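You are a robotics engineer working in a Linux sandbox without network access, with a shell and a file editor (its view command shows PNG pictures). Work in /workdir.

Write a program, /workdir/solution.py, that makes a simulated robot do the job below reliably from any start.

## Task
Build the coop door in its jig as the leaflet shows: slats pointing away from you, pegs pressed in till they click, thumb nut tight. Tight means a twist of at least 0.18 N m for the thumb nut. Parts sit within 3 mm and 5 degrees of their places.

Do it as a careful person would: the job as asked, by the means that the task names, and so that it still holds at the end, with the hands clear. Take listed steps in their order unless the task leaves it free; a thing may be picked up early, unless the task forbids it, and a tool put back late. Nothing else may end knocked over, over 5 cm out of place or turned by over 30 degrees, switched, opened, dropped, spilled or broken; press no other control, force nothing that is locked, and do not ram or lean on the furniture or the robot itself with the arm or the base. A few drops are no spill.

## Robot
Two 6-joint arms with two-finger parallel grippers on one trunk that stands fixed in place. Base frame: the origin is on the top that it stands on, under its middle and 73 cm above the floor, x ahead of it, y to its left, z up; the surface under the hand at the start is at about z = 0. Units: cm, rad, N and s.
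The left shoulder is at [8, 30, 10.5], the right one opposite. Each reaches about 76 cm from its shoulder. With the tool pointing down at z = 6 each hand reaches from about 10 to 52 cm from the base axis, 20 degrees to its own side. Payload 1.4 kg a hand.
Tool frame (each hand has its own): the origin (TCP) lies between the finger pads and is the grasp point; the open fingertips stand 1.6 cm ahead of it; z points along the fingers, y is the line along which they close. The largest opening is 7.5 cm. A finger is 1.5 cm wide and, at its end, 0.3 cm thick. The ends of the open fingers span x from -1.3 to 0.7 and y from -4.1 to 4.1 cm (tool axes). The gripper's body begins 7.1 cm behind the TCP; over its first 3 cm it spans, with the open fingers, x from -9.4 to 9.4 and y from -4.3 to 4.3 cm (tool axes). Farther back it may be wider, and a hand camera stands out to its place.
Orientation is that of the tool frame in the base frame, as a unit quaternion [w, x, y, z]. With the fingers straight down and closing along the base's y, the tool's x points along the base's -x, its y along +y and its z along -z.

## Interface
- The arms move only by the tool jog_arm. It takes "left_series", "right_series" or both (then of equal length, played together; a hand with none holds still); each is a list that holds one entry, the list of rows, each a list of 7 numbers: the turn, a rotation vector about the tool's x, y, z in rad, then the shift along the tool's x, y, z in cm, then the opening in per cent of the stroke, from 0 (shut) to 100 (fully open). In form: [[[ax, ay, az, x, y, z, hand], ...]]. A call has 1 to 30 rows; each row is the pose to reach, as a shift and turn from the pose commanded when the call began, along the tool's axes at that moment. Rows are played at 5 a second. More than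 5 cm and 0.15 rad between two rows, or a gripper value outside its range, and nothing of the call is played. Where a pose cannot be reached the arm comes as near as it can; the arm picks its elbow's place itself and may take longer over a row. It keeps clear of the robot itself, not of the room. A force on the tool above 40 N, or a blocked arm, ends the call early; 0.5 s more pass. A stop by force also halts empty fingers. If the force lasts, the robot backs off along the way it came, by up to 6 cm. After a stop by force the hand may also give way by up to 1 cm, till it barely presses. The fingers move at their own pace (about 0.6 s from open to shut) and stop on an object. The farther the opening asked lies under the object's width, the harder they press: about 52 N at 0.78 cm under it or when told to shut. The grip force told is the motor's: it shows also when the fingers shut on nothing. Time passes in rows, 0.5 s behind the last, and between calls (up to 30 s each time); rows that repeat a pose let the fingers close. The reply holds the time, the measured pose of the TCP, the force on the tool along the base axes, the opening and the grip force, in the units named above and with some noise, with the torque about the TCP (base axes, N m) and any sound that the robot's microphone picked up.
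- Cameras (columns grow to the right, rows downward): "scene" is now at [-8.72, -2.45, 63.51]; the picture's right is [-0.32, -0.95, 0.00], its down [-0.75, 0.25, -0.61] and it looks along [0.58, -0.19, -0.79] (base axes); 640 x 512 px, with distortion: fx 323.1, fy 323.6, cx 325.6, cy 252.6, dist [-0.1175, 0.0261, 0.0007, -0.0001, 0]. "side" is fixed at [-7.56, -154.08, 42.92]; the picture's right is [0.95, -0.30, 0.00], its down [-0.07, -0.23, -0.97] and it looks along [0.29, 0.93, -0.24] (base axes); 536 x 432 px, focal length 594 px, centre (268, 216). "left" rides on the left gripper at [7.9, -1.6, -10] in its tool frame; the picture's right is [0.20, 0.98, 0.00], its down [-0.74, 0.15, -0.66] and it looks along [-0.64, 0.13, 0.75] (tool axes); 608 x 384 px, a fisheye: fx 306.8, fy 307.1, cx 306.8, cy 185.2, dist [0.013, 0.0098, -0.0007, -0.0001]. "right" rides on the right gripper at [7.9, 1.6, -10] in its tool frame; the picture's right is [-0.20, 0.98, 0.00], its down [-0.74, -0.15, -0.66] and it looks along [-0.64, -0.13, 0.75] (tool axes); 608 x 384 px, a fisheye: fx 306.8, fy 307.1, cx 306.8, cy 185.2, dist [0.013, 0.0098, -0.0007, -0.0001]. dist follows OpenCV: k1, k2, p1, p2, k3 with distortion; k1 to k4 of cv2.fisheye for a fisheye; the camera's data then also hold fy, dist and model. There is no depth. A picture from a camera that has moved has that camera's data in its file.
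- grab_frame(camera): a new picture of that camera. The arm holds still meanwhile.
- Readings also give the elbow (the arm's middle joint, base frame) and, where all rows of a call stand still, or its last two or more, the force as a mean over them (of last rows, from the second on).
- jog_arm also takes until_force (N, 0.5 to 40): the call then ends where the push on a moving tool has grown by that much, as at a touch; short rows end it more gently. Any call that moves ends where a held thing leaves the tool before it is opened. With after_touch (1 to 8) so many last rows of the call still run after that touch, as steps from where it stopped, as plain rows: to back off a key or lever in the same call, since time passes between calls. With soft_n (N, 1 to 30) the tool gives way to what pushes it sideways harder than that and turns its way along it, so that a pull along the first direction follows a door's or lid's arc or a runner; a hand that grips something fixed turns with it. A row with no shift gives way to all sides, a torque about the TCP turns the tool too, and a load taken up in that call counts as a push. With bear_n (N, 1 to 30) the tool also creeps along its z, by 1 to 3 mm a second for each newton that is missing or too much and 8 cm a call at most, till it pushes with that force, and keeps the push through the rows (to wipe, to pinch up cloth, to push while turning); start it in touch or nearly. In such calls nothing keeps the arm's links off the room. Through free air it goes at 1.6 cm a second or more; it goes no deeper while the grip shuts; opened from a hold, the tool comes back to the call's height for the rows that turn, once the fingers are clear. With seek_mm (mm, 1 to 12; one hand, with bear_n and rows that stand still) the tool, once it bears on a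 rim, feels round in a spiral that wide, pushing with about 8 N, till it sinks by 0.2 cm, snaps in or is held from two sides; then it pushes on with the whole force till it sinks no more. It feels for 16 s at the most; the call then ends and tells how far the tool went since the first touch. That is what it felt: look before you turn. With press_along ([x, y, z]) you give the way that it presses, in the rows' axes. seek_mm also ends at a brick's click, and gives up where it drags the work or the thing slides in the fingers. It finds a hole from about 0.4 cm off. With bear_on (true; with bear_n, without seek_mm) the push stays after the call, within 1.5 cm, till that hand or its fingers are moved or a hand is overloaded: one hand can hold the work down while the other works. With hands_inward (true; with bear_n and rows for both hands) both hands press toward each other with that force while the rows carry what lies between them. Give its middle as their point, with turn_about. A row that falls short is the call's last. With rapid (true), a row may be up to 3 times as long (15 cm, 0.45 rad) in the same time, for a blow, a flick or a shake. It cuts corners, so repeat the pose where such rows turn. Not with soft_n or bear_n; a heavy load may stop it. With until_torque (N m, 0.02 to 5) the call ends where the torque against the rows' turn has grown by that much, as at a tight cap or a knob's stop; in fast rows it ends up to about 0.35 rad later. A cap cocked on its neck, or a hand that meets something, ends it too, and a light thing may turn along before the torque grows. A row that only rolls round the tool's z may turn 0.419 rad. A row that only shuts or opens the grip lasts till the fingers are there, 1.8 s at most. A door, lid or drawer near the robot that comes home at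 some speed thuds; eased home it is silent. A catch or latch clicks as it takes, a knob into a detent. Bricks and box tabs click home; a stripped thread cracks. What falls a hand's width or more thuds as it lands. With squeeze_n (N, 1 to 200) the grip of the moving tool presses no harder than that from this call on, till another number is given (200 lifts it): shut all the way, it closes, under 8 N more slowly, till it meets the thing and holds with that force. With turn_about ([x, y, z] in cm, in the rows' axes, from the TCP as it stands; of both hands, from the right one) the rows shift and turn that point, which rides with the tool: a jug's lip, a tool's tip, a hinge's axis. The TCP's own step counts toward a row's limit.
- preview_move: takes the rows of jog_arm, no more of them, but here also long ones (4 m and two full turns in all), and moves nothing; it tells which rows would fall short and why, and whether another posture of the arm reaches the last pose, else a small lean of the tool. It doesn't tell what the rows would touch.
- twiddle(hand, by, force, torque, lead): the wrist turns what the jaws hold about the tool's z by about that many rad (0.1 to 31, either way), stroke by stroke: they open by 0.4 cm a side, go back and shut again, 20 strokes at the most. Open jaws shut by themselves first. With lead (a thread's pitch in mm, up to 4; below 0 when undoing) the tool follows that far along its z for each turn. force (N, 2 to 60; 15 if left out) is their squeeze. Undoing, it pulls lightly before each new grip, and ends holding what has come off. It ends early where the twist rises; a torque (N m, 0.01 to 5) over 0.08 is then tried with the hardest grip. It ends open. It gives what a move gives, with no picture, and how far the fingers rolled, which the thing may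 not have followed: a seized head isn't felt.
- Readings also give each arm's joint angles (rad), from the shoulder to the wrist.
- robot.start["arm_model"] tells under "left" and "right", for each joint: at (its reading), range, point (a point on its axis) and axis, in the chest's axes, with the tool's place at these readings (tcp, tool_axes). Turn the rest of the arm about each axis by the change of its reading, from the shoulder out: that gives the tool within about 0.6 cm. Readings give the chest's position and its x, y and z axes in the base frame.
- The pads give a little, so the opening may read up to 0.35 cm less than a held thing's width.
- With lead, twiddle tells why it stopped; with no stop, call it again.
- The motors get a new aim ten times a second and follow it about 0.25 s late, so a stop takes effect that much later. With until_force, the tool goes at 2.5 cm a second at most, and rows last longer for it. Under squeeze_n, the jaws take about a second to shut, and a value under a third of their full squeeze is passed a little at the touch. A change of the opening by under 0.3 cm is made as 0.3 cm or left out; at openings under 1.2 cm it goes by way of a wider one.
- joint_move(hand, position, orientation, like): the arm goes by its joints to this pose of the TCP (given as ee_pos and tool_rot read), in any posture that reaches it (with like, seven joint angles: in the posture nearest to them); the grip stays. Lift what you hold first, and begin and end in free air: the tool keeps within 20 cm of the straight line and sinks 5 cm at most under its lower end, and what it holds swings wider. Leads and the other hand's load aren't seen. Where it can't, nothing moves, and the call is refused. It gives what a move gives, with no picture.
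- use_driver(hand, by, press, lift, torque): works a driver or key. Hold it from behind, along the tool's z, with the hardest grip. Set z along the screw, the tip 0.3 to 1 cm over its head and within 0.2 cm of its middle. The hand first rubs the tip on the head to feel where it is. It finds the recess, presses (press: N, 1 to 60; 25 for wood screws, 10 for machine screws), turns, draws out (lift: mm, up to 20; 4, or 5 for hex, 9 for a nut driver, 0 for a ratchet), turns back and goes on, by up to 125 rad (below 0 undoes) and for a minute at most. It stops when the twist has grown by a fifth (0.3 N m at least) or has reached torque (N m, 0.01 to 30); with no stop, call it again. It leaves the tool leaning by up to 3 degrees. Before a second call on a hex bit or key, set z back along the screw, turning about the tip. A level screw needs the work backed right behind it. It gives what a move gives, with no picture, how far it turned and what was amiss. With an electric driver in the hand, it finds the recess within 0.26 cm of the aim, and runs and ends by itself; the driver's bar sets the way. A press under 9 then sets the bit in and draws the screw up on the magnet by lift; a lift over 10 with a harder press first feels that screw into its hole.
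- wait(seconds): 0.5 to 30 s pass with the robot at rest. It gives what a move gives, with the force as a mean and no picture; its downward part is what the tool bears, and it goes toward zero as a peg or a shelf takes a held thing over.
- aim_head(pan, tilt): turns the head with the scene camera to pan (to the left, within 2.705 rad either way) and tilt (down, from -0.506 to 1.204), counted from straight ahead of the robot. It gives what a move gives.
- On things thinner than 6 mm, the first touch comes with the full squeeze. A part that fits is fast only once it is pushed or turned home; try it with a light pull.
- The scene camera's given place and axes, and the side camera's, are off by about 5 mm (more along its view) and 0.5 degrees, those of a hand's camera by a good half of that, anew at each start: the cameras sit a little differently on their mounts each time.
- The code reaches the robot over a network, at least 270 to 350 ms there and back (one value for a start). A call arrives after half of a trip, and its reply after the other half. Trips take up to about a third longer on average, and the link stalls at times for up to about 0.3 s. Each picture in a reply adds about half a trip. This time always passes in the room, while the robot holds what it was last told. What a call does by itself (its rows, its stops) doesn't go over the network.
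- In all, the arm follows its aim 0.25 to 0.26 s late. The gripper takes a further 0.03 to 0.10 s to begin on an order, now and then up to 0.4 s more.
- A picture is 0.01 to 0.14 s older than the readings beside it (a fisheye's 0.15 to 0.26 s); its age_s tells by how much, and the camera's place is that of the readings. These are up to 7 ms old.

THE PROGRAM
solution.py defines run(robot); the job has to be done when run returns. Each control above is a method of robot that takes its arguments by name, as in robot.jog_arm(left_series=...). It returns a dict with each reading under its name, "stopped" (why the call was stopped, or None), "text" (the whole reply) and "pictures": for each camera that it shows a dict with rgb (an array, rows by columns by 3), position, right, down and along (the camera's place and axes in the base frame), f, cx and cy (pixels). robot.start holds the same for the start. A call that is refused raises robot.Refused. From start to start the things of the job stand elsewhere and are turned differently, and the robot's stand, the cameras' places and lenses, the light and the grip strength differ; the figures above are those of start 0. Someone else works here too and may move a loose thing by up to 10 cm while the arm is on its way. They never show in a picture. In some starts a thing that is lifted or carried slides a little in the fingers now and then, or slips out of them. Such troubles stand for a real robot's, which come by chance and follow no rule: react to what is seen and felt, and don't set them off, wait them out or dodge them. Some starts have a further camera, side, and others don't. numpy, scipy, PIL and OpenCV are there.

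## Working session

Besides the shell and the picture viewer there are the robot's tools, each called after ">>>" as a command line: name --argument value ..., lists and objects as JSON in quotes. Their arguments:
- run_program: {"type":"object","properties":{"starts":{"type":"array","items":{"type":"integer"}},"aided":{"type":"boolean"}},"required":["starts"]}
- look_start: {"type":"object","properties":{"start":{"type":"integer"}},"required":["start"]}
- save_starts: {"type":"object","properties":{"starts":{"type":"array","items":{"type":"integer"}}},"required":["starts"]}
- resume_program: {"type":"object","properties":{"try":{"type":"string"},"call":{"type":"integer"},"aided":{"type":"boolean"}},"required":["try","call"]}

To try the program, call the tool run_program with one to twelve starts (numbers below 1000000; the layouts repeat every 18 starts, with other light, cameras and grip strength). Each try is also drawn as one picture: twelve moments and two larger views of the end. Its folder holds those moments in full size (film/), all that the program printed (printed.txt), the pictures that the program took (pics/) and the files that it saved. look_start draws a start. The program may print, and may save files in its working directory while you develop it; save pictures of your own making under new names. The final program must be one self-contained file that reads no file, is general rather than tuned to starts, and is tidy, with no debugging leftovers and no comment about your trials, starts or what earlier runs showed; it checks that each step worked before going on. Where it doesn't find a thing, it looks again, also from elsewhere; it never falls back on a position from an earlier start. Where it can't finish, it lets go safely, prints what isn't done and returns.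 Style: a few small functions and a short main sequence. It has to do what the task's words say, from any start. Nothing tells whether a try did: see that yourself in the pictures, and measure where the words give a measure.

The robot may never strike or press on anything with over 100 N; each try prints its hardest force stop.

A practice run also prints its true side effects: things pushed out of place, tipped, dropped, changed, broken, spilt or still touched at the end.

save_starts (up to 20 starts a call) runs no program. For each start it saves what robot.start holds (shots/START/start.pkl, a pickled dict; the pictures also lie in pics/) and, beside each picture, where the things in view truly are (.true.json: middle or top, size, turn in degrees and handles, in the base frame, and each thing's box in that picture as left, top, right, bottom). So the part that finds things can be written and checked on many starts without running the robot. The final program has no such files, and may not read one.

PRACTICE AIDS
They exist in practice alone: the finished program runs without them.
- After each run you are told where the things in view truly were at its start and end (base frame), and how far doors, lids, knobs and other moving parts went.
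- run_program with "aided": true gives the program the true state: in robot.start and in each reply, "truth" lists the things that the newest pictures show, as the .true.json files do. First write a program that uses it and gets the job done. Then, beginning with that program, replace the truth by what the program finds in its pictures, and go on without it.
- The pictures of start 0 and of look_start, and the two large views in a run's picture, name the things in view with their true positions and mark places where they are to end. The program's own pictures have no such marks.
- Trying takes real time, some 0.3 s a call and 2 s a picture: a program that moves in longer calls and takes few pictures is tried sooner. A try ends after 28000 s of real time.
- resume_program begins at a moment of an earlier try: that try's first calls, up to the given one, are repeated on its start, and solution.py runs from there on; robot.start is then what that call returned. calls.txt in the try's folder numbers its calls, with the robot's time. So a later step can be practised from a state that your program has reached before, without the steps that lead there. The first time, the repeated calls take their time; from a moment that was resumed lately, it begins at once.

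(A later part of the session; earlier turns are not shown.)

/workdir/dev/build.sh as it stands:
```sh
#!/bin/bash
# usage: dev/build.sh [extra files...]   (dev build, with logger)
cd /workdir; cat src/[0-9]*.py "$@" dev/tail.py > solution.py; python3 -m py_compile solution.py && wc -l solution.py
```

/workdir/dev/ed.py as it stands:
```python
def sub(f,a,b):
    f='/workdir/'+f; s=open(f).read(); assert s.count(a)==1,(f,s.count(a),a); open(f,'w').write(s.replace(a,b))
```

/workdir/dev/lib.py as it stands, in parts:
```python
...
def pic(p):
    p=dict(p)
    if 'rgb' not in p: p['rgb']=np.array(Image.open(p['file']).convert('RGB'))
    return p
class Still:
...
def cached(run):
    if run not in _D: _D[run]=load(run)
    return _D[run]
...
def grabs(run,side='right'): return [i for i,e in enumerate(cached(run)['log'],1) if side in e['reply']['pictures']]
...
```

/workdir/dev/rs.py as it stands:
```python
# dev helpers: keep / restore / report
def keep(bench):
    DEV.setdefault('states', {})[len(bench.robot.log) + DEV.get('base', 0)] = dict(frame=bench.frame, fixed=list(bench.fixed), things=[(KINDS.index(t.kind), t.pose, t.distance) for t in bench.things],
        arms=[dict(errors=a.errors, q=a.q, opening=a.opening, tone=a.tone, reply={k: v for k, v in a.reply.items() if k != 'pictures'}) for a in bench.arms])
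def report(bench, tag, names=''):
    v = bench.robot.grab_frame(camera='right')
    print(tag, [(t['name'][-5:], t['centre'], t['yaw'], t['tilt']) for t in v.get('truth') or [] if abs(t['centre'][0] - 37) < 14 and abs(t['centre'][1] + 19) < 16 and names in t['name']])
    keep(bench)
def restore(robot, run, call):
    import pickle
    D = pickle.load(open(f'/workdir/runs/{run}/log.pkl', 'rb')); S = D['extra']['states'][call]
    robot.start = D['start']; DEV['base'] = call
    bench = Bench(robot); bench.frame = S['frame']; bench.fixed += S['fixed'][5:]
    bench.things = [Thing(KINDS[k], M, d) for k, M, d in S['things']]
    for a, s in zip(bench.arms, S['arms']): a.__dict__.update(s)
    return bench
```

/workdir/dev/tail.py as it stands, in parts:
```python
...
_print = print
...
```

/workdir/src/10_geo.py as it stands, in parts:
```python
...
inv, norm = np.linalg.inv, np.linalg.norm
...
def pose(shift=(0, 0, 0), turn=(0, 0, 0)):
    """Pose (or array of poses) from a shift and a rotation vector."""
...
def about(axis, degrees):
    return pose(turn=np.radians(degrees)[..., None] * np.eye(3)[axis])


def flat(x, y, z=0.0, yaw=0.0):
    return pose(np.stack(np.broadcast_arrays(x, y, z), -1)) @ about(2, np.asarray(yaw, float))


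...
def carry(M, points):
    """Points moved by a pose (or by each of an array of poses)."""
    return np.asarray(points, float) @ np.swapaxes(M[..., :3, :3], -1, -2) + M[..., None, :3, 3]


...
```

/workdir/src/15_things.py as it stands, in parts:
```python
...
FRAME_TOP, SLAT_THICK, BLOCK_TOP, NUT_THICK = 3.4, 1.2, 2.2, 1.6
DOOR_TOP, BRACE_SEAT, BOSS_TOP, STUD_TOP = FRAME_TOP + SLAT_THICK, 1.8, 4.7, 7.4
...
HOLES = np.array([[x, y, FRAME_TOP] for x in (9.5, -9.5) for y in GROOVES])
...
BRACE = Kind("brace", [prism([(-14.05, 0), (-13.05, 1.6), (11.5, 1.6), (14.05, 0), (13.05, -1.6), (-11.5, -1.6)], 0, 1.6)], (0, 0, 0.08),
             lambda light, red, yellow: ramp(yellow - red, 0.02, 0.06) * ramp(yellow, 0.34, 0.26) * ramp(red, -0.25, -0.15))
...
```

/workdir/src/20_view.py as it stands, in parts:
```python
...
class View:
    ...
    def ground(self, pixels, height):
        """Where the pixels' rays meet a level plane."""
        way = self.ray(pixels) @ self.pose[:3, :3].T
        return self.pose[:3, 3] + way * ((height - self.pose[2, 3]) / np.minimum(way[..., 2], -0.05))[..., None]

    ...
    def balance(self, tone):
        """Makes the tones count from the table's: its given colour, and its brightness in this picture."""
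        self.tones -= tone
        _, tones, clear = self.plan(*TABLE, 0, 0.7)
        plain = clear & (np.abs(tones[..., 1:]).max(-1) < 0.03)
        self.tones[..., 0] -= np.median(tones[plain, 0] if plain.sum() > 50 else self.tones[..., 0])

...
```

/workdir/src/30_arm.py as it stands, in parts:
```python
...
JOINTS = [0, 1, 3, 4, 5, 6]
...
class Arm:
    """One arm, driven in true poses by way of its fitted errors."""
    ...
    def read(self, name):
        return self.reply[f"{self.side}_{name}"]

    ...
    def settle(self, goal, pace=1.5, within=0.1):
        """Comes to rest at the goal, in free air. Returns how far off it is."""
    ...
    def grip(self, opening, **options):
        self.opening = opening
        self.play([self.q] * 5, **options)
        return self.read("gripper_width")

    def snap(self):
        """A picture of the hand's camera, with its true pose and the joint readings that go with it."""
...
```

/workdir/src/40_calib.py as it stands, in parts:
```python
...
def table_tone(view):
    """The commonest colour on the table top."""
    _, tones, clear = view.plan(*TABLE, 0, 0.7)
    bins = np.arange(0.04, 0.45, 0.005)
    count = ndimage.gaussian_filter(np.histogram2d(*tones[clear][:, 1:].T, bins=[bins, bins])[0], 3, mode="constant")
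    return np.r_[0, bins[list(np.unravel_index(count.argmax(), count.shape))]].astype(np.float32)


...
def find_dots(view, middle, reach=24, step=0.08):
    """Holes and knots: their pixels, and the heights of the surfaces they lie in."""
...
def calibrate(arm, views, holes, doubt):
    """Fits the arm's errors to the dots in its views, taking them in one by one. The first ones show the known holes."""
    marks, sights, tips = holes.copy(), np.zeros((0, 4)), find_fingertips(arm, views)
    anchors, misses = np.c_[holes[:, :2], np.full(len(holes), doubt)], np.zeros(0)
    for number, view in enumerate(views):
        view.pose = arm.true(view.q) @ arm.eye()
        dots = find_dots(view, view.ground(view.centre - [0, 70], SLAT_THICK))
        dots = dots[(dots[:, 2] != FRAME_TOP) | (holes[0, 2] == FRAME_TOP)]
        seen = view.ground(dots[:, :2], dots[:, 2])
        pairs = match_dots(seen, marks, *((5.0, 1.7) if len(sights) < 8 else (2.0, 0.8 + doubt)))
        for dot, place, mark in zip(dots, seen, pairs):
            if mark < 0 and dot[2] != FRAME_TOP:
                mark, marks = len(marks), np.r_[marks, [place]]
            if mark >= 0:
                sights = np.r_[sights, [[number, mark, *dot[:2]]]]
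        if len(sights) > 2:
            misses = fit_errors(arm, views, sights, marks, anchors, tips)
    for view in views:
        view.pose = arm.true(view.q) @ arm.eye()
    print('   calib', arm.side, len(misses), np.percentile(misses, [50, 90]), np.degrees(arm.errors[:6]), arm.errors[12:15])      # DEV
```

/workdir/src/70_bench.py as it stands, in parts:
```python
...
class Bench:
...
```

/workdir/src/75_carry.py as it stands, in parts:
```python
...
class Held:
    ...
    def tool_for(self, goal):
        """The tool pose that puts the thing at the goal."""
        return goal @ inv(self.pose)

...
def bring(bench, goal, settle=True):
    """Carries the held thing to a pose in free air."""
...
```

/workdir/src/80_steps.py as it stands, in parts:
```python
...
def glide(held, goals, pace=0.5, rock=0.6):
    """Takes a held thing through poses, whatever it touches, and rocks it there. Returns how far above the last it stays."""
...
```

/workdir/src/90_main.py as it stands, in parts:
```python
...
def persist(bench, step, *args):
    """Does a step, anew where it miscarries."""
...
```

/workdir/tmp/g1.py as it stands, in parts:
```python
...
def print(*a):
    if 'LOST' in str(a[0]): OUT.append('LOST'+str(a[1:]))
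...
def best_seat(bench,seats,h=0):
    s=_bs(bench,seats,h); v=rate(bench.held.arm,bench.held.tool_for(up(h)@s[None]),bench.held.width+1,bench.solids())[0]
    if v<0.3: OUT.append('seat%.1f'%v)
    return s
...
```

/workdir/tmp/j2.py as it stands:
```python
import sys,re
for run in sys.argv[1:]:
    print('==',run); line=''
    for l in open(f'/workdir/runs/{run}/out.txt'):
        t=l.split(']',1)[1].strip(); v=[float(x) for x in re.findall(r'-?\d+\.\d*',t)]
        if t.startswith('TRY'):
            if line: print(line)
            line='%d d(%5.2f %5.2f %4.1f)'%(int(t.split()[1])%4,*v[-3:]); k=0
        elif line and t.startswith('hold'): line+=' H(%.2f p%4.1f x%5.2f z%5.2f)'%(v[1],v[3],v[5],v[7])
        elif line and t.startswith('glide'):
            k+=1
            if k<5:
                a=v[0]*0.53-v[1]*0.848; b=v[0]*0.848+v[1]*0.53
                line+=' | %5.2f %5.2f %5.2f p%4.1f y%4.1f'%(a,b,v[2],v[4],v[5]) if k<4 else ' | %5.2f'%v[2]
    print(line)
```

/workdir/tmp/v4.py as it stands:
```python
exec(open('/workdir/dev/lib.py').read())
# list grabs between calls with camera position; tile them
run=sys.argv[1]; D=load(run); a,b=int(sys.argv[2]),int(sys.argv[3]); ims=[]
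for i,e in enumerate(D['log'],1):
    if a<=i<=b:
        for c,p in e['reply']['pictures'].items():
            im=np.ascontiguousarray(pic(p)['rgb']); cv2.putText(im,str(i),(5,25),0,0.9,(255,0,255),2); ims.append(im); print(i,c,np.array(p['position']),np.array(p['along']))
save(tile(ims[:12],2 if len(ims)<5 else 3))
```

```bash
cd /workdir && cat > tmp/k1.py <<'E'
import sys,re,glob
for f in sorted(glob.glob('/workdir/runs/%s*/out.txt'%sys.argv[1])):
    txt=open(f).read()
    blk=[b for b in re.split(r'\[\d+\] STEP ',txt) if b.startswith('brace')][0]
    line=''
    for l in blk.split('\n'):
        v=[float(x) for x in re.findall(r'-?\d+\.\d*',l)]
        if 'take' in l:
            if '|' in line: print(line)
            line=f.split('/')[-2][9:]+' '+l.split(']')[0][1:]+' zo%5.2f'%v[5]
        elif 'hold' in l: line+=' H(%.2f x%5.2f)'%(v[1],v[5])
        elif 'glide' in l:
            a=v[0]*0.53-v[1]*0.848; b=v[0]*0.848+v[1]*0.53
            line+=' | %5.2f %5.2f %5.2f r%4.1f p%4.1f y%4.1f F%4.1f'%(a,b,v[2],v[3],v[4],v[5],v[8])
    if '|' in line: print(line)
E
python3 tmp/k1.py 022; python3 tmp/j2.py 021_start1 021_start16 021_start2 021_start5 | grep -E "^(0|=)"
```

```text
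18 94 zo-0.06 H(0.98 x 0.42) | -0.88 -1.14  0.05 r-2.3 p 2.2 y-1.2 F-1.8 | -0.86 -1.19  0.03 r-2.3 p 2.3 y-0.5 F 5.3 | -0.08 -1.00  0.84 r-1.4 p 0.2 y-0.4 F25.2
18 113 zo-0.11 H(1.00 x 0.55) | -0.02  0.00  0.08 r 0.1 p 0.3 y-0.4 F 1.6 |  0.06 -0.00  0.70 r 0.5 p-0.1 y 0.0 F17.5 |  0.66  0.02  1.23 r 0.6 p-1.7 y 0.2 F27.6
18 132 zo-0.00 H(0.90 x 0.48) | -0.85 -1.19  0.10 r-2.1 p 2.2 y-1.3 F 0.3 | -0.80 -1.22  0.09 r-2.2 p 2.3 y-0.8 F 2.9 | -0.06 -0.98  0.88 r-1.6 p 0.1 y-0.7 F19.8
18 151 zo-0.11 H(0.90 x 0.53) | -0.10 -0.08 -0.02 r-0.1 p 0.0 y-0.1 F 1.1 |  0.01 -0.09  0.75 r 0.4 p-0.4 y 0.5 F20.4 |  0.67 -0.09  1.22 r 0.3 p-2.1 y 0.6 F31.8
18 174 zo-0.06 H(0.90 x 0.53) | -0.93 -1.14  0.04 r-2.2 p 2.3 y-1.4 F-1.3 | -0.84 -1.19  0.02 r-2.3 p 2.1 y-0.6 F 2.5 | -0.10 -1.02  0.89 r-1.7 p 0.1 y-0.3 F23.2
18 193 zo 0.03 H(0.96 x 0.75) | -1.00 -1.15  0.13 r-2.4 p 2.7 y-1.3 F-1.2 | -0.93 -1.17  0.08 r-2.4 p 2.2 y-0.9 F 2.3 | -0.17 -0.97  0.84 r-1.6 p 0.3 y-0.7 F20.3
21 91 zo 0.08 H(1.00 x-0.44) | -0.83 -0.26  0.09 r-0.5 p 2.0 y 0.0 F 1.2 | -0.74 -0.28  0.02 r-0.3 p 2.0 y 0.2 F 4.0 |  0.06 -0.05  0.86 r 0.2 p-0.1 y 0.3 F21.5
21 111 zo 0.02 H(1.00 x 0.00) | -0.97 -0.27  0.12 r-0.4 p 2.4 y 0.0 F 0.9 | -0.89 -0.18 -0.09 r-0.2 p 2.2 y-0.0 F-0.7 | -0.07  0.02  0.10 r 0.2 p 0.4 y 0.2 F 1.4
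22 91 zo-0.02 H(0.91 x 0.35) | -0.93 -0.32  0.17 r-0.5 p 2.4 y-0.0 F 1.3 | -0.86 -0.36  0.04 r-0.9 p 2.4 y 0.3 F 2.6 | -0.09 -0.17  0.88 r 0.0 p 0.3 y 0.4 F20.4
22 112 zo 0.02 H(0.91 x-0.22) | -0.97 -0.34  0.21 r-0.7 p 2.4 y-0.1 F 3.3 | -0.87 -0.36  0.02 r-0.6 p 2.4 y 0.3 F 2.0 | -0.08 -0.17  0.89 r 0.3 p 0.2 y 0.3 F20.9
22 133 zo 0.01 H(0.86 x 0.24) | -1.07 -0.32  0.11 r-0.6 p 2.8 y-0.1 F-2.8 | -0.96 -0.34  0.08 r-0.7 p 2.7 y 0.2 F-0.9 | -0.16 -0.20  0.89 r 0.2 p 0.8 y 0.3 F23.7
22 154 zo-0.01 H(0.89 x 0.28) | -0.95 -0.30  0.04 r-0.5 p 2.4 y-0.1 F-1.5 | -0.83 -0.37 -0.04 r-0.6 p 2.1 y 0.3 F-0.3 | -0.05 -0.15  0.81 r 0.2 p 0.0 y 0.4 F20.2
22 175 zo 0.06 H(0.94 x 0.15) | -1.06 -0.30  0.12 r-0.4 p 2.5 y-0.1 F 2.1 | -0.95 -0.37  0.06 r-0.7 p 2.5 y 0.2 F 4.1 | -0.19 -0.17  0.90 r 0.4 p 0.4 y 0.4 F23.1
22 196 zo-0.03 H(0.96 x 0.04) | -0.98 -0.33  0.15 r-0.5 p 2.5 y-0.2 F 2.1 | -0.92 -0.37  0.04 r-0.5 p 2.4 y 0.3 F 4.5 | -0.10 -0.15  0.88 r 0.1 p 0.2 y 0.3 F20.2
24 88 zo-0.18 H(0.86 x 0.14) | -1.09 -0.32  0.14 r-0.5 p 2.7 y-0.0 F 1.6 | -1.02 -0.35  0.04 r-0.5 p 2.8 y 0.2 F 1.7 | -0.28 -0.15  0.92 r-0.1 p 0.8 y 0.4 F23.8
24 107 zo 0.05 H(1.00 x-0.22) | -0.93 -0.28  0.14 r-0.4 p 2.4 y-0.1 F 2.4 | -0.86 -0.34 -0.03 r-0.8 p 2.4 y 0.3 F-1.6 | -0.09 -0.19  0.83 r 0.1 p 0.3 y 0.3 F22.2
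24 128 zo-0.01 H(0.90 x-0.25) | -1.02 -0.32  0.12 r-0.6 p 2.5 y 0.0 F-0.7 | -1.01 -0.35 -0.03 r-0.6 p 2.7 y 0.4 F-1.6 | -0.27 -0.15  0.84 r 0.2 p 0.4 y 0.6 F20.2
24 148 zo 0.03 H(0.98 x-0.60) | -0.94 -0.28  0.19 r-0.2 p 2.2 y-0.2 F 2.0 | -0.86 -0.34 -0.02 r-0.4 p 2.2 y 0.3 F-1.6 | -0.11 -0.16  0.85 r 0.3 p 0.1 y 0.6 F22.3
24 168 zo 0.03 H(1.00 x-0.40) | -0.94 -0.35  0.10 r-0.5 p 2.2 y 0.0 F 1.5 | -0.86 -0.31 -0.06 r-0.5 p 2.2 y 0.1 F 0.4 | -0.10 -0.06  0.09 r-0.2 p 0.1 y 0.1 F 3.7
25 94 zo 0.04 H(0.48 x-0.75) | -0.90 -0.31  0.04 r-0.2 p 2.2 y 0.1 F 2.5 | -0.85 -0.29  0.02 r-0.2 p 2.3 y 0.2 F-1.0 | -0.18 -0.08  0.89 r 0.5 p 0.2 y 0.4 F21.2
25 112 zo 0.06 H(1.00 x-0.60) | -0.85 -0.27  0.05 r-0.4 p 2.2 y-0.0 F 0.5 | -0.77 -0.23 -0.08 r-0.3 p 2.0 y 0.1 F-0.1 |  0.02 -0.01  0.07 r-0.1 p-0.1 y 0.2 F 2.9
28 91 zo 0.05 H(0.98 x-0.18) | -0.80 -0.29  0.07 r-0.6 p 1.9 y-0.2 F-1.4 | -0.70 -0.33  0.05 r-0.1 p 1.6 y 0.1 F 1.7 |  0.06 -0.21  0.84 r 0.1 p-0.4 y 0.1 F24.8
28 110 zo-0.02 H(0.87 x-0.10) | -0.71 -0.27  0.05 r-0.6 p 2.0 y-0.0 F-2.5 | -0.61 -0.34 -0.03 r-0.6 p 1.6 y 0.1 F-0.5 |  0.05 -0.13  0.77 r 0.0 p-0.2 y 0.3 F22.8
28 131 zo-0.06 H(0.95 x 0.12) | -0.72 -0.30  0.09 r-0.5 p 1.9 y-0.3 F 1.4 | -0.63 -0.34  0.17 r-0.7 p 1.6 y 0.1 F 4.1 |  0.05 -0.28  0.88 r-0.1 p-0.2 y 0.4 F25.1
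28 152 zo 0.01 H(0.96 x-0.15) | -0.71 -0.29  0.08 r-0.5 p 1.7 y-0.3 F 2.7 | -0.61 -0.31 -0.02 r-0.5 p 1.7 y 0.1 F-1.0 |  0.06 -0.12  0.88 r 0.1 p-0.3 y 0.2 F19.7
28 173 zo-0.04 H(0.83 x 0.07) | -0.87 -0.20  0.17 r-0.4 p 2.3 y 0.0 F-0.3 | -0.82 -0.20  0.08 r-0.1 p 2.3 y 0.1 F 0.4 | -0.09 -0.06  0.75 r 0.1 p-0.0 y 0.6 F16.2
28 194 zo 0.01 H(0.78 x 0.01) | -0.77 -0.25  0.06 r-0.4 p 2.3 y-0.4 F 0.5 | -0.64 -0.35  0.12 r-0.3 p 1.9 y-0.0 F 5.3 |  0.10 -0.17  0.92 r 0.4 p 0.0 y 0.2 F24.1
29 85 zo 0.01 H(0.91 x-0.50) | -0.89 -0.34  0.09 r-0.4 p 2.4 y-0.0 F 0.4 | -0.79 -0.28 -0.03 r-0.3 p 2.2 y-0.2 F-0.7 | -0.02 -0.07  0.09 r-0.1 p 0.2 y-0.2 F 4.1
32 85 zo 0.12 H(1.00 x-0.52) | -0.87 -0.27  0.05 r-0.8 p 1.9 y-0.1 F-1.8 | -0.62 -0.33  0.03 r-0.9 p 1.5 y-0.0 F 0.5 |  0.14 -0.05  0.10 r-0.1 p-0.3 y-0.1 F-0.7
34 86 zo 0.08 H(0.98 x-0.13) | -1.10 -0.29 -0.09 r-0.3 p 2.9 y-0.1 F-0.3 | -0.93 -0.32 -0.02 r-0.3 p 2.4 y 0.2 F 1.6 | -0.09 -0.13  0.84 r 0.3 p-0.2 y 0.4 F21.7
34 105 zo 0.04 H(0.96 x-0.11) | -0.70 -0.31  0.11 r-0.5 p 1.9 y-0.0 F 2.2 | -0.63 -0.31  0.10 r-0.5 p 1.7 y 0.1 F 3.8 |  0.04 -0.19  0.94 r 0.2 p-0.3 y 0.2 F23.9
34 125 zo 0.05 H(0.95 x-0.19) | -0.68 -0.25  0.03 r-0.2 p 1.5 y 0.0 F-1.6 | -0.60 -0.31 -0.03 r-0.6 p 1.7 y 0.1 F-1.0 |  0.07 -0.09  0.87 r 0.1 p-0.3 y 0.5 F20.7
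34 147 zo 0.10 H(0.95 x-0.24) | -0.75 -0.30  0.02 r-0.5 p 1.9 y-0.1 F-1.8 | -0.67 -0.32  0.11 r-0.3 p 1.7 y 0.1 F 5.3 |  0.02 -0.08  0.96 r 0.1 p-0.4 y 0.3 F23.6
34 167 zo 0.02 H(0.96 x 0.05) | -0.76 -0.31  0.08 r-0.7 p 2.1 y-0.1 F-2.1 | -0.66 -0.31 -0.01 r-0.6 p 1.9 y 0.0 F-3.0 |  0.04 -0.10  0.83 r 0.1 p-0.3 y 0.3 F17.6
34 188 zo-0.01 H(0.96 x 0.16) | -0.83 -0.33  0.09 r-0.6 p 2.3 y-0.1 F 0.5 | -0.76 -0.34 -0.04 r-0.8 p 2.2 y 0.2 F 1.5 | -0.04 -0.08  0.84 r 0.2 p-0.1 y 0.4 F21.1
== 021_start1
0 d(-0.00  0.00 -0.0) H(0.65 p 0.1 x 0.13 z 0.09) | -0.84 -0.30  0.02 p 2.2 y 0.0 | -0.92 -0.42 -0.01 p 2.8 y 0.8 | -0.75 -0.27 -0.15 p 1.8 y-0.1 |  0.12
0 d(-0.07 -0.17  0.7) H(0.86 p 3.5 x-0.28 z 0.16) | -0.71 -0.21  0.20 p 1.9 y-0.5 | -0.77 -0.35 -0.01 p 2.5 y 0.5 | -0.63 -0.12 -0.05 p 1.8 y-0.8 |  0.19
0 d(-0.04  0.06  0.8) H(0.86 p 4.2 x 0.10 z 0.15) | -0.67 -0.43  0.18 p 2.0 y-0.6 | -0.87 -0.62 -0.16 p 2.7 y 0.8 | -0.63 -0.36 -0.08 p 2.0 y-0.7 |  0.07
== 021_start16
0 d(-0.00 -0.00  0.0) H(0.40 p 0.1 x 0.46 z 0.14) | -0.72 -0.33  0.09 p 1.8 y-0.1 | -0.87 -0.38  0.06 p 2.7 y 0.8 | -0.64 -0.25  0.00 p 1.7 y-0.2 |  0.06
0 d( 0.06 -0.05 -0.5) H(0.65 p 4.4 x 0.46 z 0.19) | -0.73 -0.13  0.15 p 1.9 y-0.1 | -0.76 -0.18 -0.08 p 2.3 y 0.3 | -0.67 -0.15 -0.04 p 2.0 y-0.1 |  0.00
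0 d(-0.08 -0.19  0.1) H(0.78 p 4.4 x 0.58 z 0.21) | -0.56 -0.18  0.10 p 1.4 y-0.3 | -0.66 -0.24 -0.14 p 1.7 y 0.6 | -0.54 -0.20  0.01 p 1.5 y 0.1 |  0.63
== 021_start2
0 d(-0.00 -0.00  0.0) H(0.71 p 0.4 x 0.07 z 0.13) | -0.90 -0.29  0.09 p 2.1 y 0.1 | -0.98 -0.39  0.01 p 2.7 y 1.0 | -0.81 -0.22 -0.01 p 2.1 y-0.0 |  0.07
0 d( 0.21  0.14  0.4) H(0.55 p 4.2 x-0.12 z 0.23) | -1.02 -0.41  0.20 p 2.7 y-0.2 | -1.03 -0.48 -0.07 p 2.9 y 0.2 | -1.00 -0.35 -0.04 p 2.6 y-0.1 |  0.65
0 d( 0.12  0.20  0.7) H(0.55 p 4.1 x-0.03 z 0.25) | -0.92 -0.47  0.21 p 2.3 y-0.2 | -0.95 -0.55 -0.17 p 2.9 y 0.2 | -0.87 -0.46 -0.00 p 2.1 y-0.3 |  0.60
== 021_start5
0 d(-0.00 -0.00  0.0) H(0.59 p-0.3 x-0.12 z-0.14) | -0.90 -0.29  0.13 p 2.1 y-0.1 | -0.97 -0.43  0.08 p 2.9 y 0.9 | -0.82 -0.27 -0.03 p 2.1 y 0.1 |  0.28
0 d(-0.01 -0.16  0.3) H(0.79 p 1.9 x-1.06 z-0.17) | -0.79 -0.05  0.04 p 2.2 y-0.5 | -0.94 -0.26  0.31 p 2.6 y 0.9 | -0.75 -0.17  0.23 p 1.8 y-0.0 |  0.94
0 d( 0.14 -0.21 -0.8) H(0.71 p-0.0 x-0.50 z-0.30) | -0.94  0.03  0.06 p 1.9 y 0.5 | -1.02 -0.08  0.25 p 2.7 y 1.1 | -0.90 -0.08  0.23 p 2.0 y 1.0 |  0.95
```

```bash
cd /workdir && grep -h "calib" runs/022*/out.txt | cut -c1-200; head -20 runs/022_start18/out.txt | cut -c1-200; python3 tmp/v4.py 022_start18 30 50 | head -12
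```

```text
[25]    calib left 48 [0.19 0.48] [-0.13  0.38 -0.03  1.06  0.9  -0.02] [-0.1   0.85 -0.3 ]
[78]    calib right 85 [0.26 0.65] [-0.    0.9  -0.74  3.62  0.55 -3.36] [-0.   -0.   -0.64]
[25]    calib left 36 [0.2  0.36] [ 0.3   0.35  0.09 -1.6   0.85  2.49] [ 0.93 -0.09  0.03]
[78]    calib right 111 [0.33 0.62] [ 0.52 -0.02 -0.07  0.53  1.93  1.4 ] [ 1.29  0.28 -0.41]
[25]    calib left 42 [0.33 0.75] [-0.25  0.24 -0.19 -3.59 -0.62  5.45] [-1.43  0.94  0.05]
[78]    calib right 108 [0.31 0.57] [-0.2   0.17 -0.41  1.42 -0.76 -0.52] [ 0.5   1.37 -0.65]
[25]    calib left 51 [0.32 0.6 ] [ 0.06 -0.21  0.25  2.39  0.35  0.83] [ 2.44  0.42 -0.41]
[78]    calib right 113 [0.37 0.96] [-0.53 -0.03 -0.3   1.6  -1.13 -0.42] [ 1.93  0.48 -0.46]
[25]    calib left 57 [0.25 0.47] [0.08 0.26 0.38 1.37 0.58 0.74] [ 0.6  -0.11 -0.42]
[78]    calib right 113 [0.28 0.57] [-0.04  0.22 -0.23  1.12 -0.34  0.95] [-0.18  0.2  -0.38]
[25]    calib left 69 [0.37 0.68] [-0.1   0.25 -0.34  3.71  0.72 -0.38] [ 1.58  0.61 -0.76]
[78]    calib right 107 [0.23 0.69] [ 1.02  0.93 -0.47  0.96  0.03  1.68] [ 1.08  0.4  -0.5 ]
[25]    calib left 59 [0.28 0.62] [-0.17 -0.22 -0.76  5.8   0.18 -1.68] [ 1.88  0.27 -1.11]
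[78]    calib right 112 [0.3  0.68] [ 0.05  0.14  0.07  0.86 -0.04 -1.36] [ 0.43  1.04 -0.45]
[25]    calib left 46 [0.34 0.67] [-0.24 -0.3  -0.5  -1.23 -0.98  0.39] [-0.5   1.03 -0.32]
[78]    calib right 127 [0.51 1.1 ] [ 0.03  0.39 -0.27  4.69  2.45 -0.36] [ 1.99  1.85 -0.7 ]
[25]    calib left 51 [0.44 0.72] [-0.06  0.57  0.09  0.89 -0.9   1.  ] [-0.18  0.46 -0.01]
[78]    calib right 117 [0.34 0.82] [-0.22  0.6  -0.27  2.15 -0.7   2.06] [ 0.06  0.5  -0.48]
[25]    calib left 42 [0.33 0.54] [-0.09  0.62 -0.01  0.93 -2.38  4.26] [ 1.54 -0.2   0.  ]
[78]    calib right 124 [0.32 0.68] [ 0.16  0.26  0.41  2.19 -0.43  1.5 ] [ 1.71 -1.3  -0.29]
[25]    calib left 53 [0.68 3.4 ] [ 0.01  0.1  -1.56  7.96  0.09  5.06] [ 2.8   1.24 -1.27]
[78]    calib right 107 [0.32 0.88] [ 0.1   0.77 -0.61 -0.94 -0.34  5.27] [-0.13 -0.14 -0.6 ]
[25]    calib left 52 [0.29 0.61] [-0.01  0.29  0.1   0.01  1.41 -1.47] [ 0.08 -0.14 -0.06]
[78]    calib right 111 [0.33 0.69] [ 0.36  0.76 -0.18 -0.64  0.83  0.13] [-0.11  0.9  -0.1 ]
[0] STEP survey
[25]    calib left 48 [0.19 0.48] [-0.13  0.38 -0.03  1.06  0.9  -0.02] [-0.1   0.85 -0.3 ]
[78]    calib right 85 [0.26 0.65] [-0.    0.9  -0.74  3.62  0.55 -3.36] [-0.   -0.   -0.64]
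[78] frame [ 36.52 -17.2 ] ['slat', 'slat', 'slat', 'slat', ' nut', 'peg', 'lock', 'peg', 'peg', 'peg', 'peg', 'peg', 'peg', 'peg', 'tton']
[79] survey []
[79] STEP brace
[94]    take brace [ 35.53 -43.91   0.  ] 0 off [-0.05 -0.04 -0.06] width 3.12
[95]    hold brace shown 0.44 agreed 0.98 [ 0.    0.06 -0.1   0.42  0.03  0.15]
[100]    glide [-1.43  0.14  0.05] [-2.32  2.25 -1.22] F [-8.9, -0.5, -1.8] [0.02, 0.03, -0.47] 3.12
[102]    glide [-1.47  0.1   0.03] [-2.26  2.29 -0.54] F [1.8, 2.1, 5.3] [0.25, 0.21, -0.35] 3.12
[103]    glide [-0.89 -0.46  0.84] [-1.36  0.2  -0.4 ] F [-2.8, -2.8, 25.2] [0.1, 0.31, -0.27] 3.12
[103]    LOST ['    return step(bench, *args)', '  File "solution.py", line 1279, in fit_brace']
[113]    take brace [ 37.36 -44.39   0.  ] 5 off [-0.03  0.09 -0.11] width 3.12
[114]    hold brace shown 0.46 agreed 1.00 [-0.    0.08  0.05  0.55  0.05  0.19]
[119]    glide [-0.01  0.02  0.08] [ 0.1   0.26 -0.39] F [-1.3, 1.1, 1.6] [-0.2, -0.17, -0.09] 3.12
[121]    glide [ 0.03 -0.05  0.7 ] [ 0.54 -0.05  0.01] F [-4.6, -2.5, 17.5] [-0.1, -0.05, 0.02] 3.12
[122]    glide [ 0.37 -0.55  1.23] [ 0.57 -1.7   0.22] F [-4.2, -3.4, 27.6] [-0.3, -0.07, -0.06] 3.12
[122]    LOST ['    return step(bench, *args)', '  File "solution.py", line 1279, in fit_brace']
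[132]    take brace [ 36.74 -44.22   0.  ] 5 off [ 0.11 -0.06 -0.  ] width 3.12
[133]    hold brace shown 0.45 agreed 0.90 [ 0.    0.05 -0.08  0.48  0.04  0.15]
31 right [ 21.73 -20.33  22.21] [ 0.76  0.23 -0.61]
33 right [25.77 -9.27 22.11] [ 0.5  -0.43 -0.75]
36 right [ 32.8  -28.6   22.07] [ 0.16  0.64 -0.75]
39 right [ 36.33 -14.32  24.45] [-0.05 -0.3  -0.95]
42 right [ 36.06 -15.    24.83] [ 0.06  0.15 -0.99]
45 right [ 27.34 -19.34  15.19] [ 0.95  0.25 -0.2 ]
47 right [ 22.22 -31.81  24.11] [ 0.6  -0.26 -0.76]
49 right [ 35.94 -39.14  19.75] [ 0.76 -0.42 -0.49]
```

View /workdir/tmp/a.png

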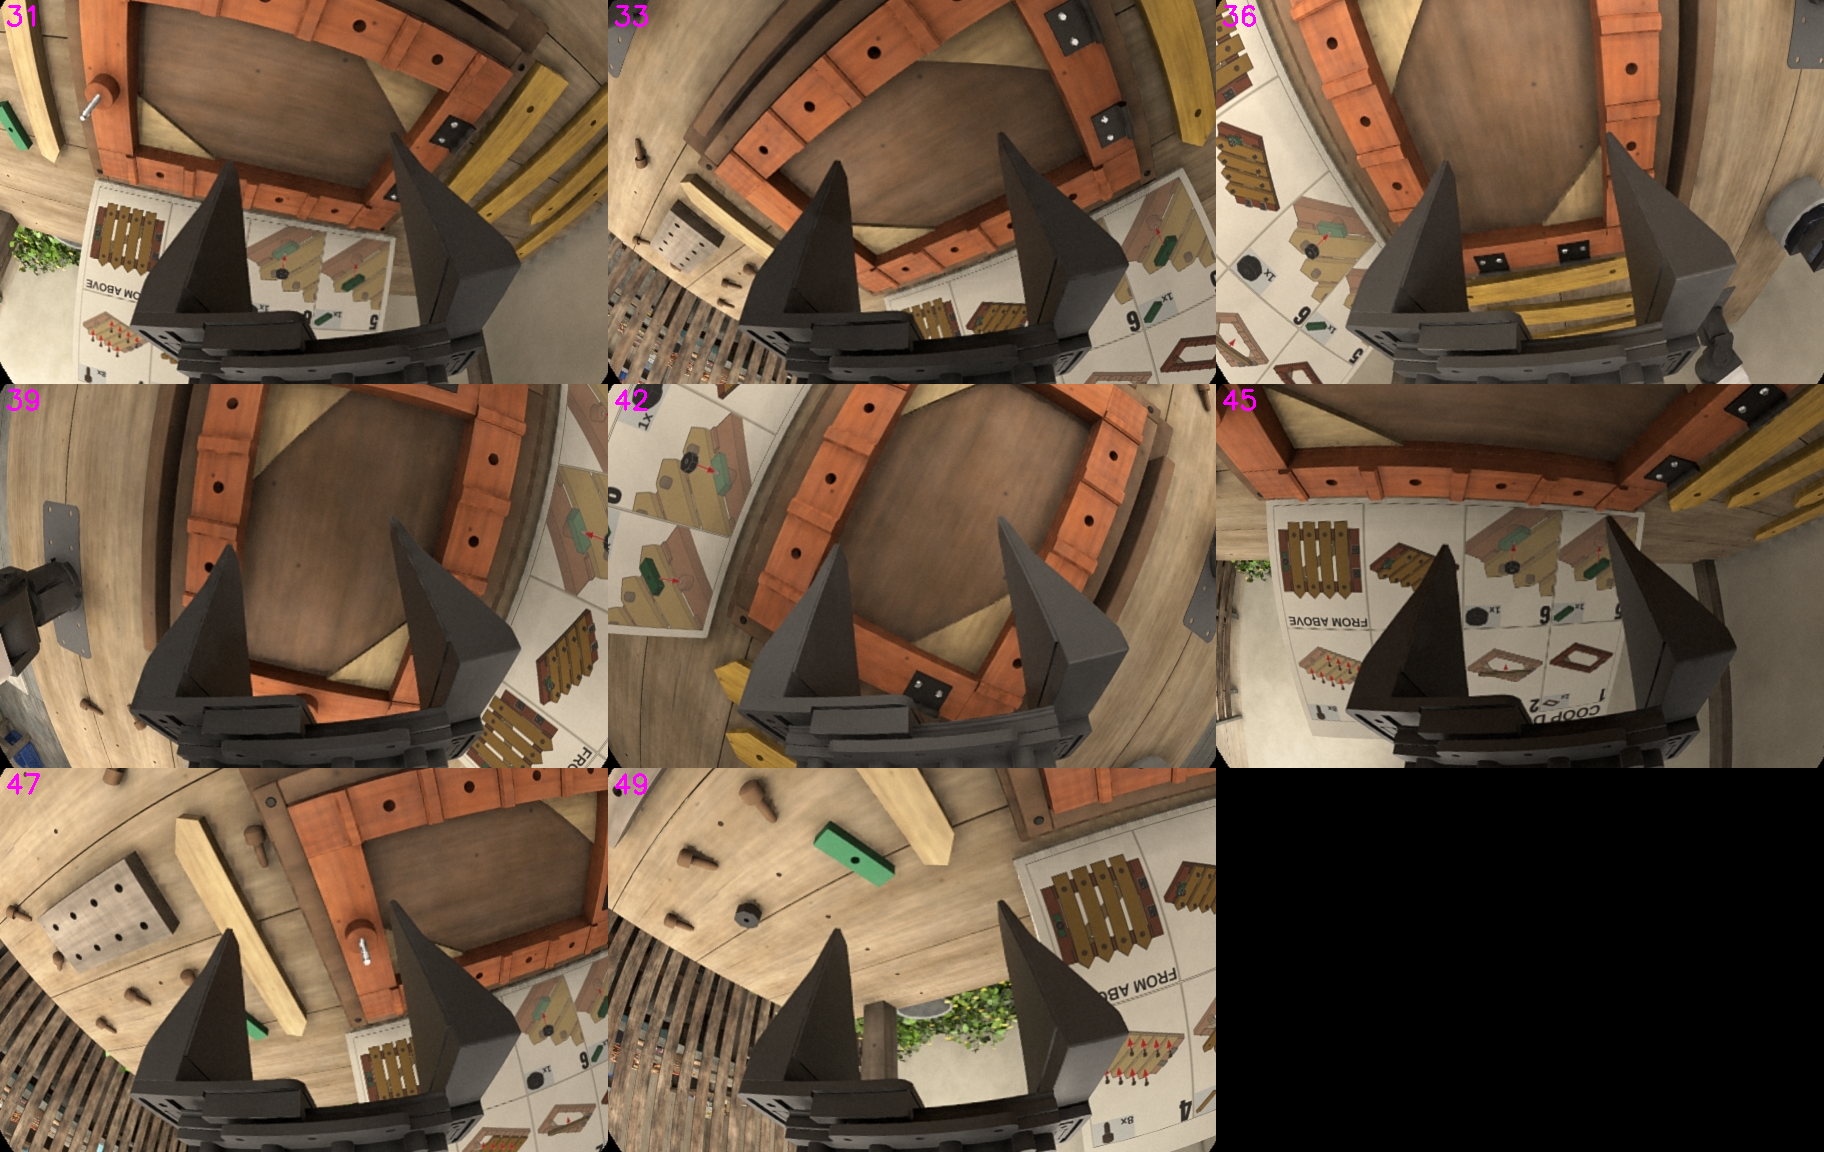

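```bash
cd /workdir && cat > tmp/k2.py <<'E'
exec(open('/workdir/dev/lib.py').read())
def survey_views(run,side):
    D=cached(run); arm=Arm(Still(D['start']),side); views=[]
    for c in grabs(run,side):
        if c>78: break
        arm.reply=next(e['reply'] for e in D['log'][c-2::-1] if side+'_joint angles' in e['reply']); arm.q=np.array(arm.read('joint angles'))[JOINTS]
        class R:
            def grab_frame(s,camera): return dict(pictures={camera:pic(D['log'][c-1]['reply']['pictures'][camera])})
        arm.robot=R(); views.append(arm.snap())
    arm.tone=np.median([table_tone(v) for v in views],0)
    for v in views: v.balance(arm.tone)
    return arm,views,D['extra']['states'][min(D['extra']['states'])]
if __name__=='__main__':
    arm,views,S=survey_views(sys.argv[1],'right')
    holes=carry(S['frame'],HOLES); print(holes[:,:2].T)
    for v in views[:8]:
        dots=find_dots(v,v.ground(v.centre-[0,70],SLAT_THICK)); print(v.ground(dots[:,:2],dots[:,2]).T)
E
OMP_NUM_THREADS=1 python3 tmp/k2.py 022_start18
```

```text
[[ 46.14  46.06  45.99  45.91  27.14  27.06  26.99  26.91]
 [-26.38 -20.18 -13.98  -7.78 -26.61 -20.41 -14.21  -8.01]]
[[ 27.39  27.85  28.32  28.78  47.49  48.17  48.81]
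 [-26.93 -20.91 -14.78  -8.52 -22.37 -16.02  -9.54]
 [  3.4    3.4    3.4    3.4    3.4    3.4    3.4 ]]
[[ 28.29  28.79  30.48  46.77  48.39  49.23]
 [-14.27  -7.84   7.04 -28.1  -15.38  -8.75]
 [  3.4    3.4    1.2    3.4    3.4    3.4 ]]
[[ 27.34  27.75  28.18  46.52  47.15  50.58]
 [-26.69 -20.8  -14.8  -28.73 -22.61   6.19]
 [  3.4    3.4    3.4    3.4    3.4    1.2 ]]
[[ 27.5   46.11  46.66  47.23]
 [-20.83 -28.11 -21.78 -15.32]
 [  3.4    3.4    3.4    3.4 ]]
[[ 28.16  28.56  47.11  47.5 ]
 [-15.68  -9.58 -16.89 -10.68]
 [  3.4    3.4    3.4    3.4 ]]
[[ 26.97  27.1   45.29  45.81  46.33]
 [-25.81 -20.2  -21.47 -15.42  -9.11]
 [  3.4    3.4    3.4    3.4    3.4 ]]
[[ 48.43]
 [-21.31]
 [  3.4 ]]
[[ 17.19  25.34  25.59  28.78  29.17  29.8   30.05  38.41  49.32]
 [-56.2  -55.71 -51.88 -28.64 -22.55 -56.26 -52.39 -58.75 -17.13]
 [ -0.     2.2    2.2    3.4    3.4    2.2    2.2   -0.     3.4 ]]
```

```bash
cd /workdir && cat > tmp/k3.py <<'E'
exec(open('/workdir/tmp/k2.py').read().split("if __name__")[0])
arm,views,S=survey_views(sys.argv[1],'right')
holes=carry(S['frame'],HOLES)
old=match_dots
def match_dots(seen,known,reach,near):
    p=old(seen,known,reach,near); print(reach,p,arm.errors[12:15]); return p
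calibrate(arm,views,holes,0.03)
for v in views[:8]:
    dots=find_dots(v,v.ground(v.centre-[0,70],SLAT_THICK)); print(v.ground(dots[:,:2],dots[:,2]).T[:2])
E
OMP_NUM_THREADS=1 python3 tmp/k3.py 022_start18
```

```text
5.0 [] [0. 0. 0.]
5.0 [-1] [0. 0. 0.]
5.0 [-1] [0. 0. 0.]
5.0 [] [0. 0. 0.]
5.0 [] [0. 0. 0.]
5.0 [] [0. 0. 0.]
5.0 [] [0. 0. 0.]
5.0 [-1 -1 -1 -1 -1 -1] [0. 0. 0.]
2.0 [-1 15 -1 -1 -1 -1] [-0.  0. -0.]
2.0 [-1 -1 11 12 -1 16 13 14 17 18] [ 0.   -0.    0.03]
2.0 [17 18 19] [ 0.   -0.   -0.21]
2.0 [-1 -1 10 12 13 14 15 17] [ 0.   -0.   -0.18]
2.0 [13 14 15 17] [ 0.   -0.   -0.41]
2.0 [21 23 16 15 17 18] [ 0.    0.   -0.39]
2.0 [-1 24 25 10 21 22 11 14 23 16] [-0.   -0.   -0.51]
2.0 [26 24 25] [-0.   -0.   -0.61]
2.0 [21 16 23] [-0.   -0.   -0.61]
2.0 [26 24 25 10 21 22 11 12] [-0.    0.   -0.64]
2.0 [10 21 22 11 12 23 16 14] [-0.   -0.   -0.62]
2.0 [25 10 22 11 12 15 17] [ 0.   -0.   -0.58]
2.0 [9] [-0.   -0.   -0.63]
   calib right 85 [0.26 0.65] [-0.    0.9  -0.74  3.62  0.55 -3.36] [-0.    0.   -0.64]
[[ 26.23  26.87  26.27  26.31  26.34  45.41  45.47  45.49]
 [-28.72   3.81 -22.48 -16.23  -9.97 -22.61 -16.37 -10.1 ]]
[[ 26.3   26.87  26.33  45.3   45.42  45.47]
 [-16.22   3.9   -9.96 -28.88 -16.4  -10.17]]
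[[ 26.16  26.2   26.24  45.98  45.28  45.33]
 [-28.75 -22.5  -16.25   5.25 -28.89 -22.64]]
[[ 26.2   26.82  45.32  45.36  45.4 ]
 [-22.4    3.91 -28.74 -22.49 -16.25]]
[[ 26.29  26.33  45.47  45.52]
 [-16.26 -10.02 -16.37 -10.13]]
[[ 26.27  26.27  45.47  45.51  45.55]
 [-28.53 -22.29 -22.4  -16.13  -9.83]]
[[ 45.36  45.42  45.47]
 [-28.8  -22.54 -16.26]]
[[ 16.    24.31  24.33  26.23  26.27  28.72  28.75  37.01  45.39]
 [-57.49 -56.14 -52.33 -28.78 -22.54 -56.18 -52.37 -57.65 -16.45]]
```

```bash
cd /workdir && python3 - <<'E'
exec(open('dev/ed.py').read())
sub('src/40_calib.py','dots = dots[(dots[:, 2] != FRAME_TOP) | (holes[0, 2] == FRAME_TOP)]','dots = dots[(dots[:, 2] < FRAME_TOP) | (holes[0, 2] > BLOCK_TOP)]')
E
cat > dev/e10.py <<'E'


def run(robot):
    bench = Bench(robot); persist(bench, Bench.survey); keep(bench)
    print('frame', bench.frame[:2, 3], [t.kind.name[-4:] for t in bench.things])
    held = persist(bench, fetch, BRACE); arm = held.arm
    seat0 = best_seat(bench, bench.frame @ flat(0, 0, BRACE_SEAT, np.array([-58.0, 122.0])), 3)
    way = -np.sign(held.pose[0, 0]); tip = flat(way * BRACE.length / 2, 0); rng = np.random.default_rng(int(abs(bench.frame[0, 3]) * 1000))
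    V = [(6, 1.3, -1.5), (0, 1.3, -1.5), (6, 0.9, -0.5), (10, 1.0, 0.0)]
    res = []; grip = inv(held.pose); first = int(rng.integers(4))
    for n in range(first, first + 12):
        roll_, height, pitch = V[n % 4]
        d = rng.uniform(-1, 1, 4) * [0.25, 0.2, 0.12, 0.8] * (n > first)
        seat = seat0 @ flat(*d)
        def slanted(ahead, height, pitch, yaw=0.0, roll=0.0, seat=seat):
            return seat @ tip @ flat(way * ahead, way * max(ahead, 0) / 4, height, yaw) @ about(1, way * pitch) @ about(0, way * roll) @ inv(tip)
        print('TRY', n, V[n % 4], d)
        bring(bench, slanted(-1, 2.5, 7, -2), False)
        arm.settle(held.tool_for(slanted(-1, 0.7, 6, -2)))
        glide(held, [slanted(1.2, 0.7, 6, -2)], 0.3)
        glide(held, [slanted(1.2, height, pitch, -2.5, roll_), slanted(1.2, height, pitch, 3, roll_)], 0.2)
        glide(held, [slanted(1.2, height, pitch, 2.5, 0)], 0.2)
        z = glide(held, [slanted(1.0, -0.1, -0.5, 1.5), slanted(0.3, -0.2, 0)], 0.3)
        ok = z + d[2] < 0.45
        res.append('%d:%.2f' % (n % 4, z))
        M = slanted(0, 0, 0 if ok else 3.3, seat=seat0)
        glide(held, [slanted(0, 0 if ok else 0.8, 0, seat=seat0)], rock=0)
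        arm.grip(4.2); arm.settle(M @ grip); arm.grip(0); held.pose = inv(grip)
        glide(held, [slanted(0, 0.5, 3.3 * (not ok), seat=seat0), slanted(0, 1.9, 3.3 * (not ok), seat=seat0), slanted(-0.8, 2.5, 7)], rock=0)
    _print(*res); print('RES', *res)
E
dev/build.sh dev/rs.py dev/e10.py
```

```text
1522 solution.py
```

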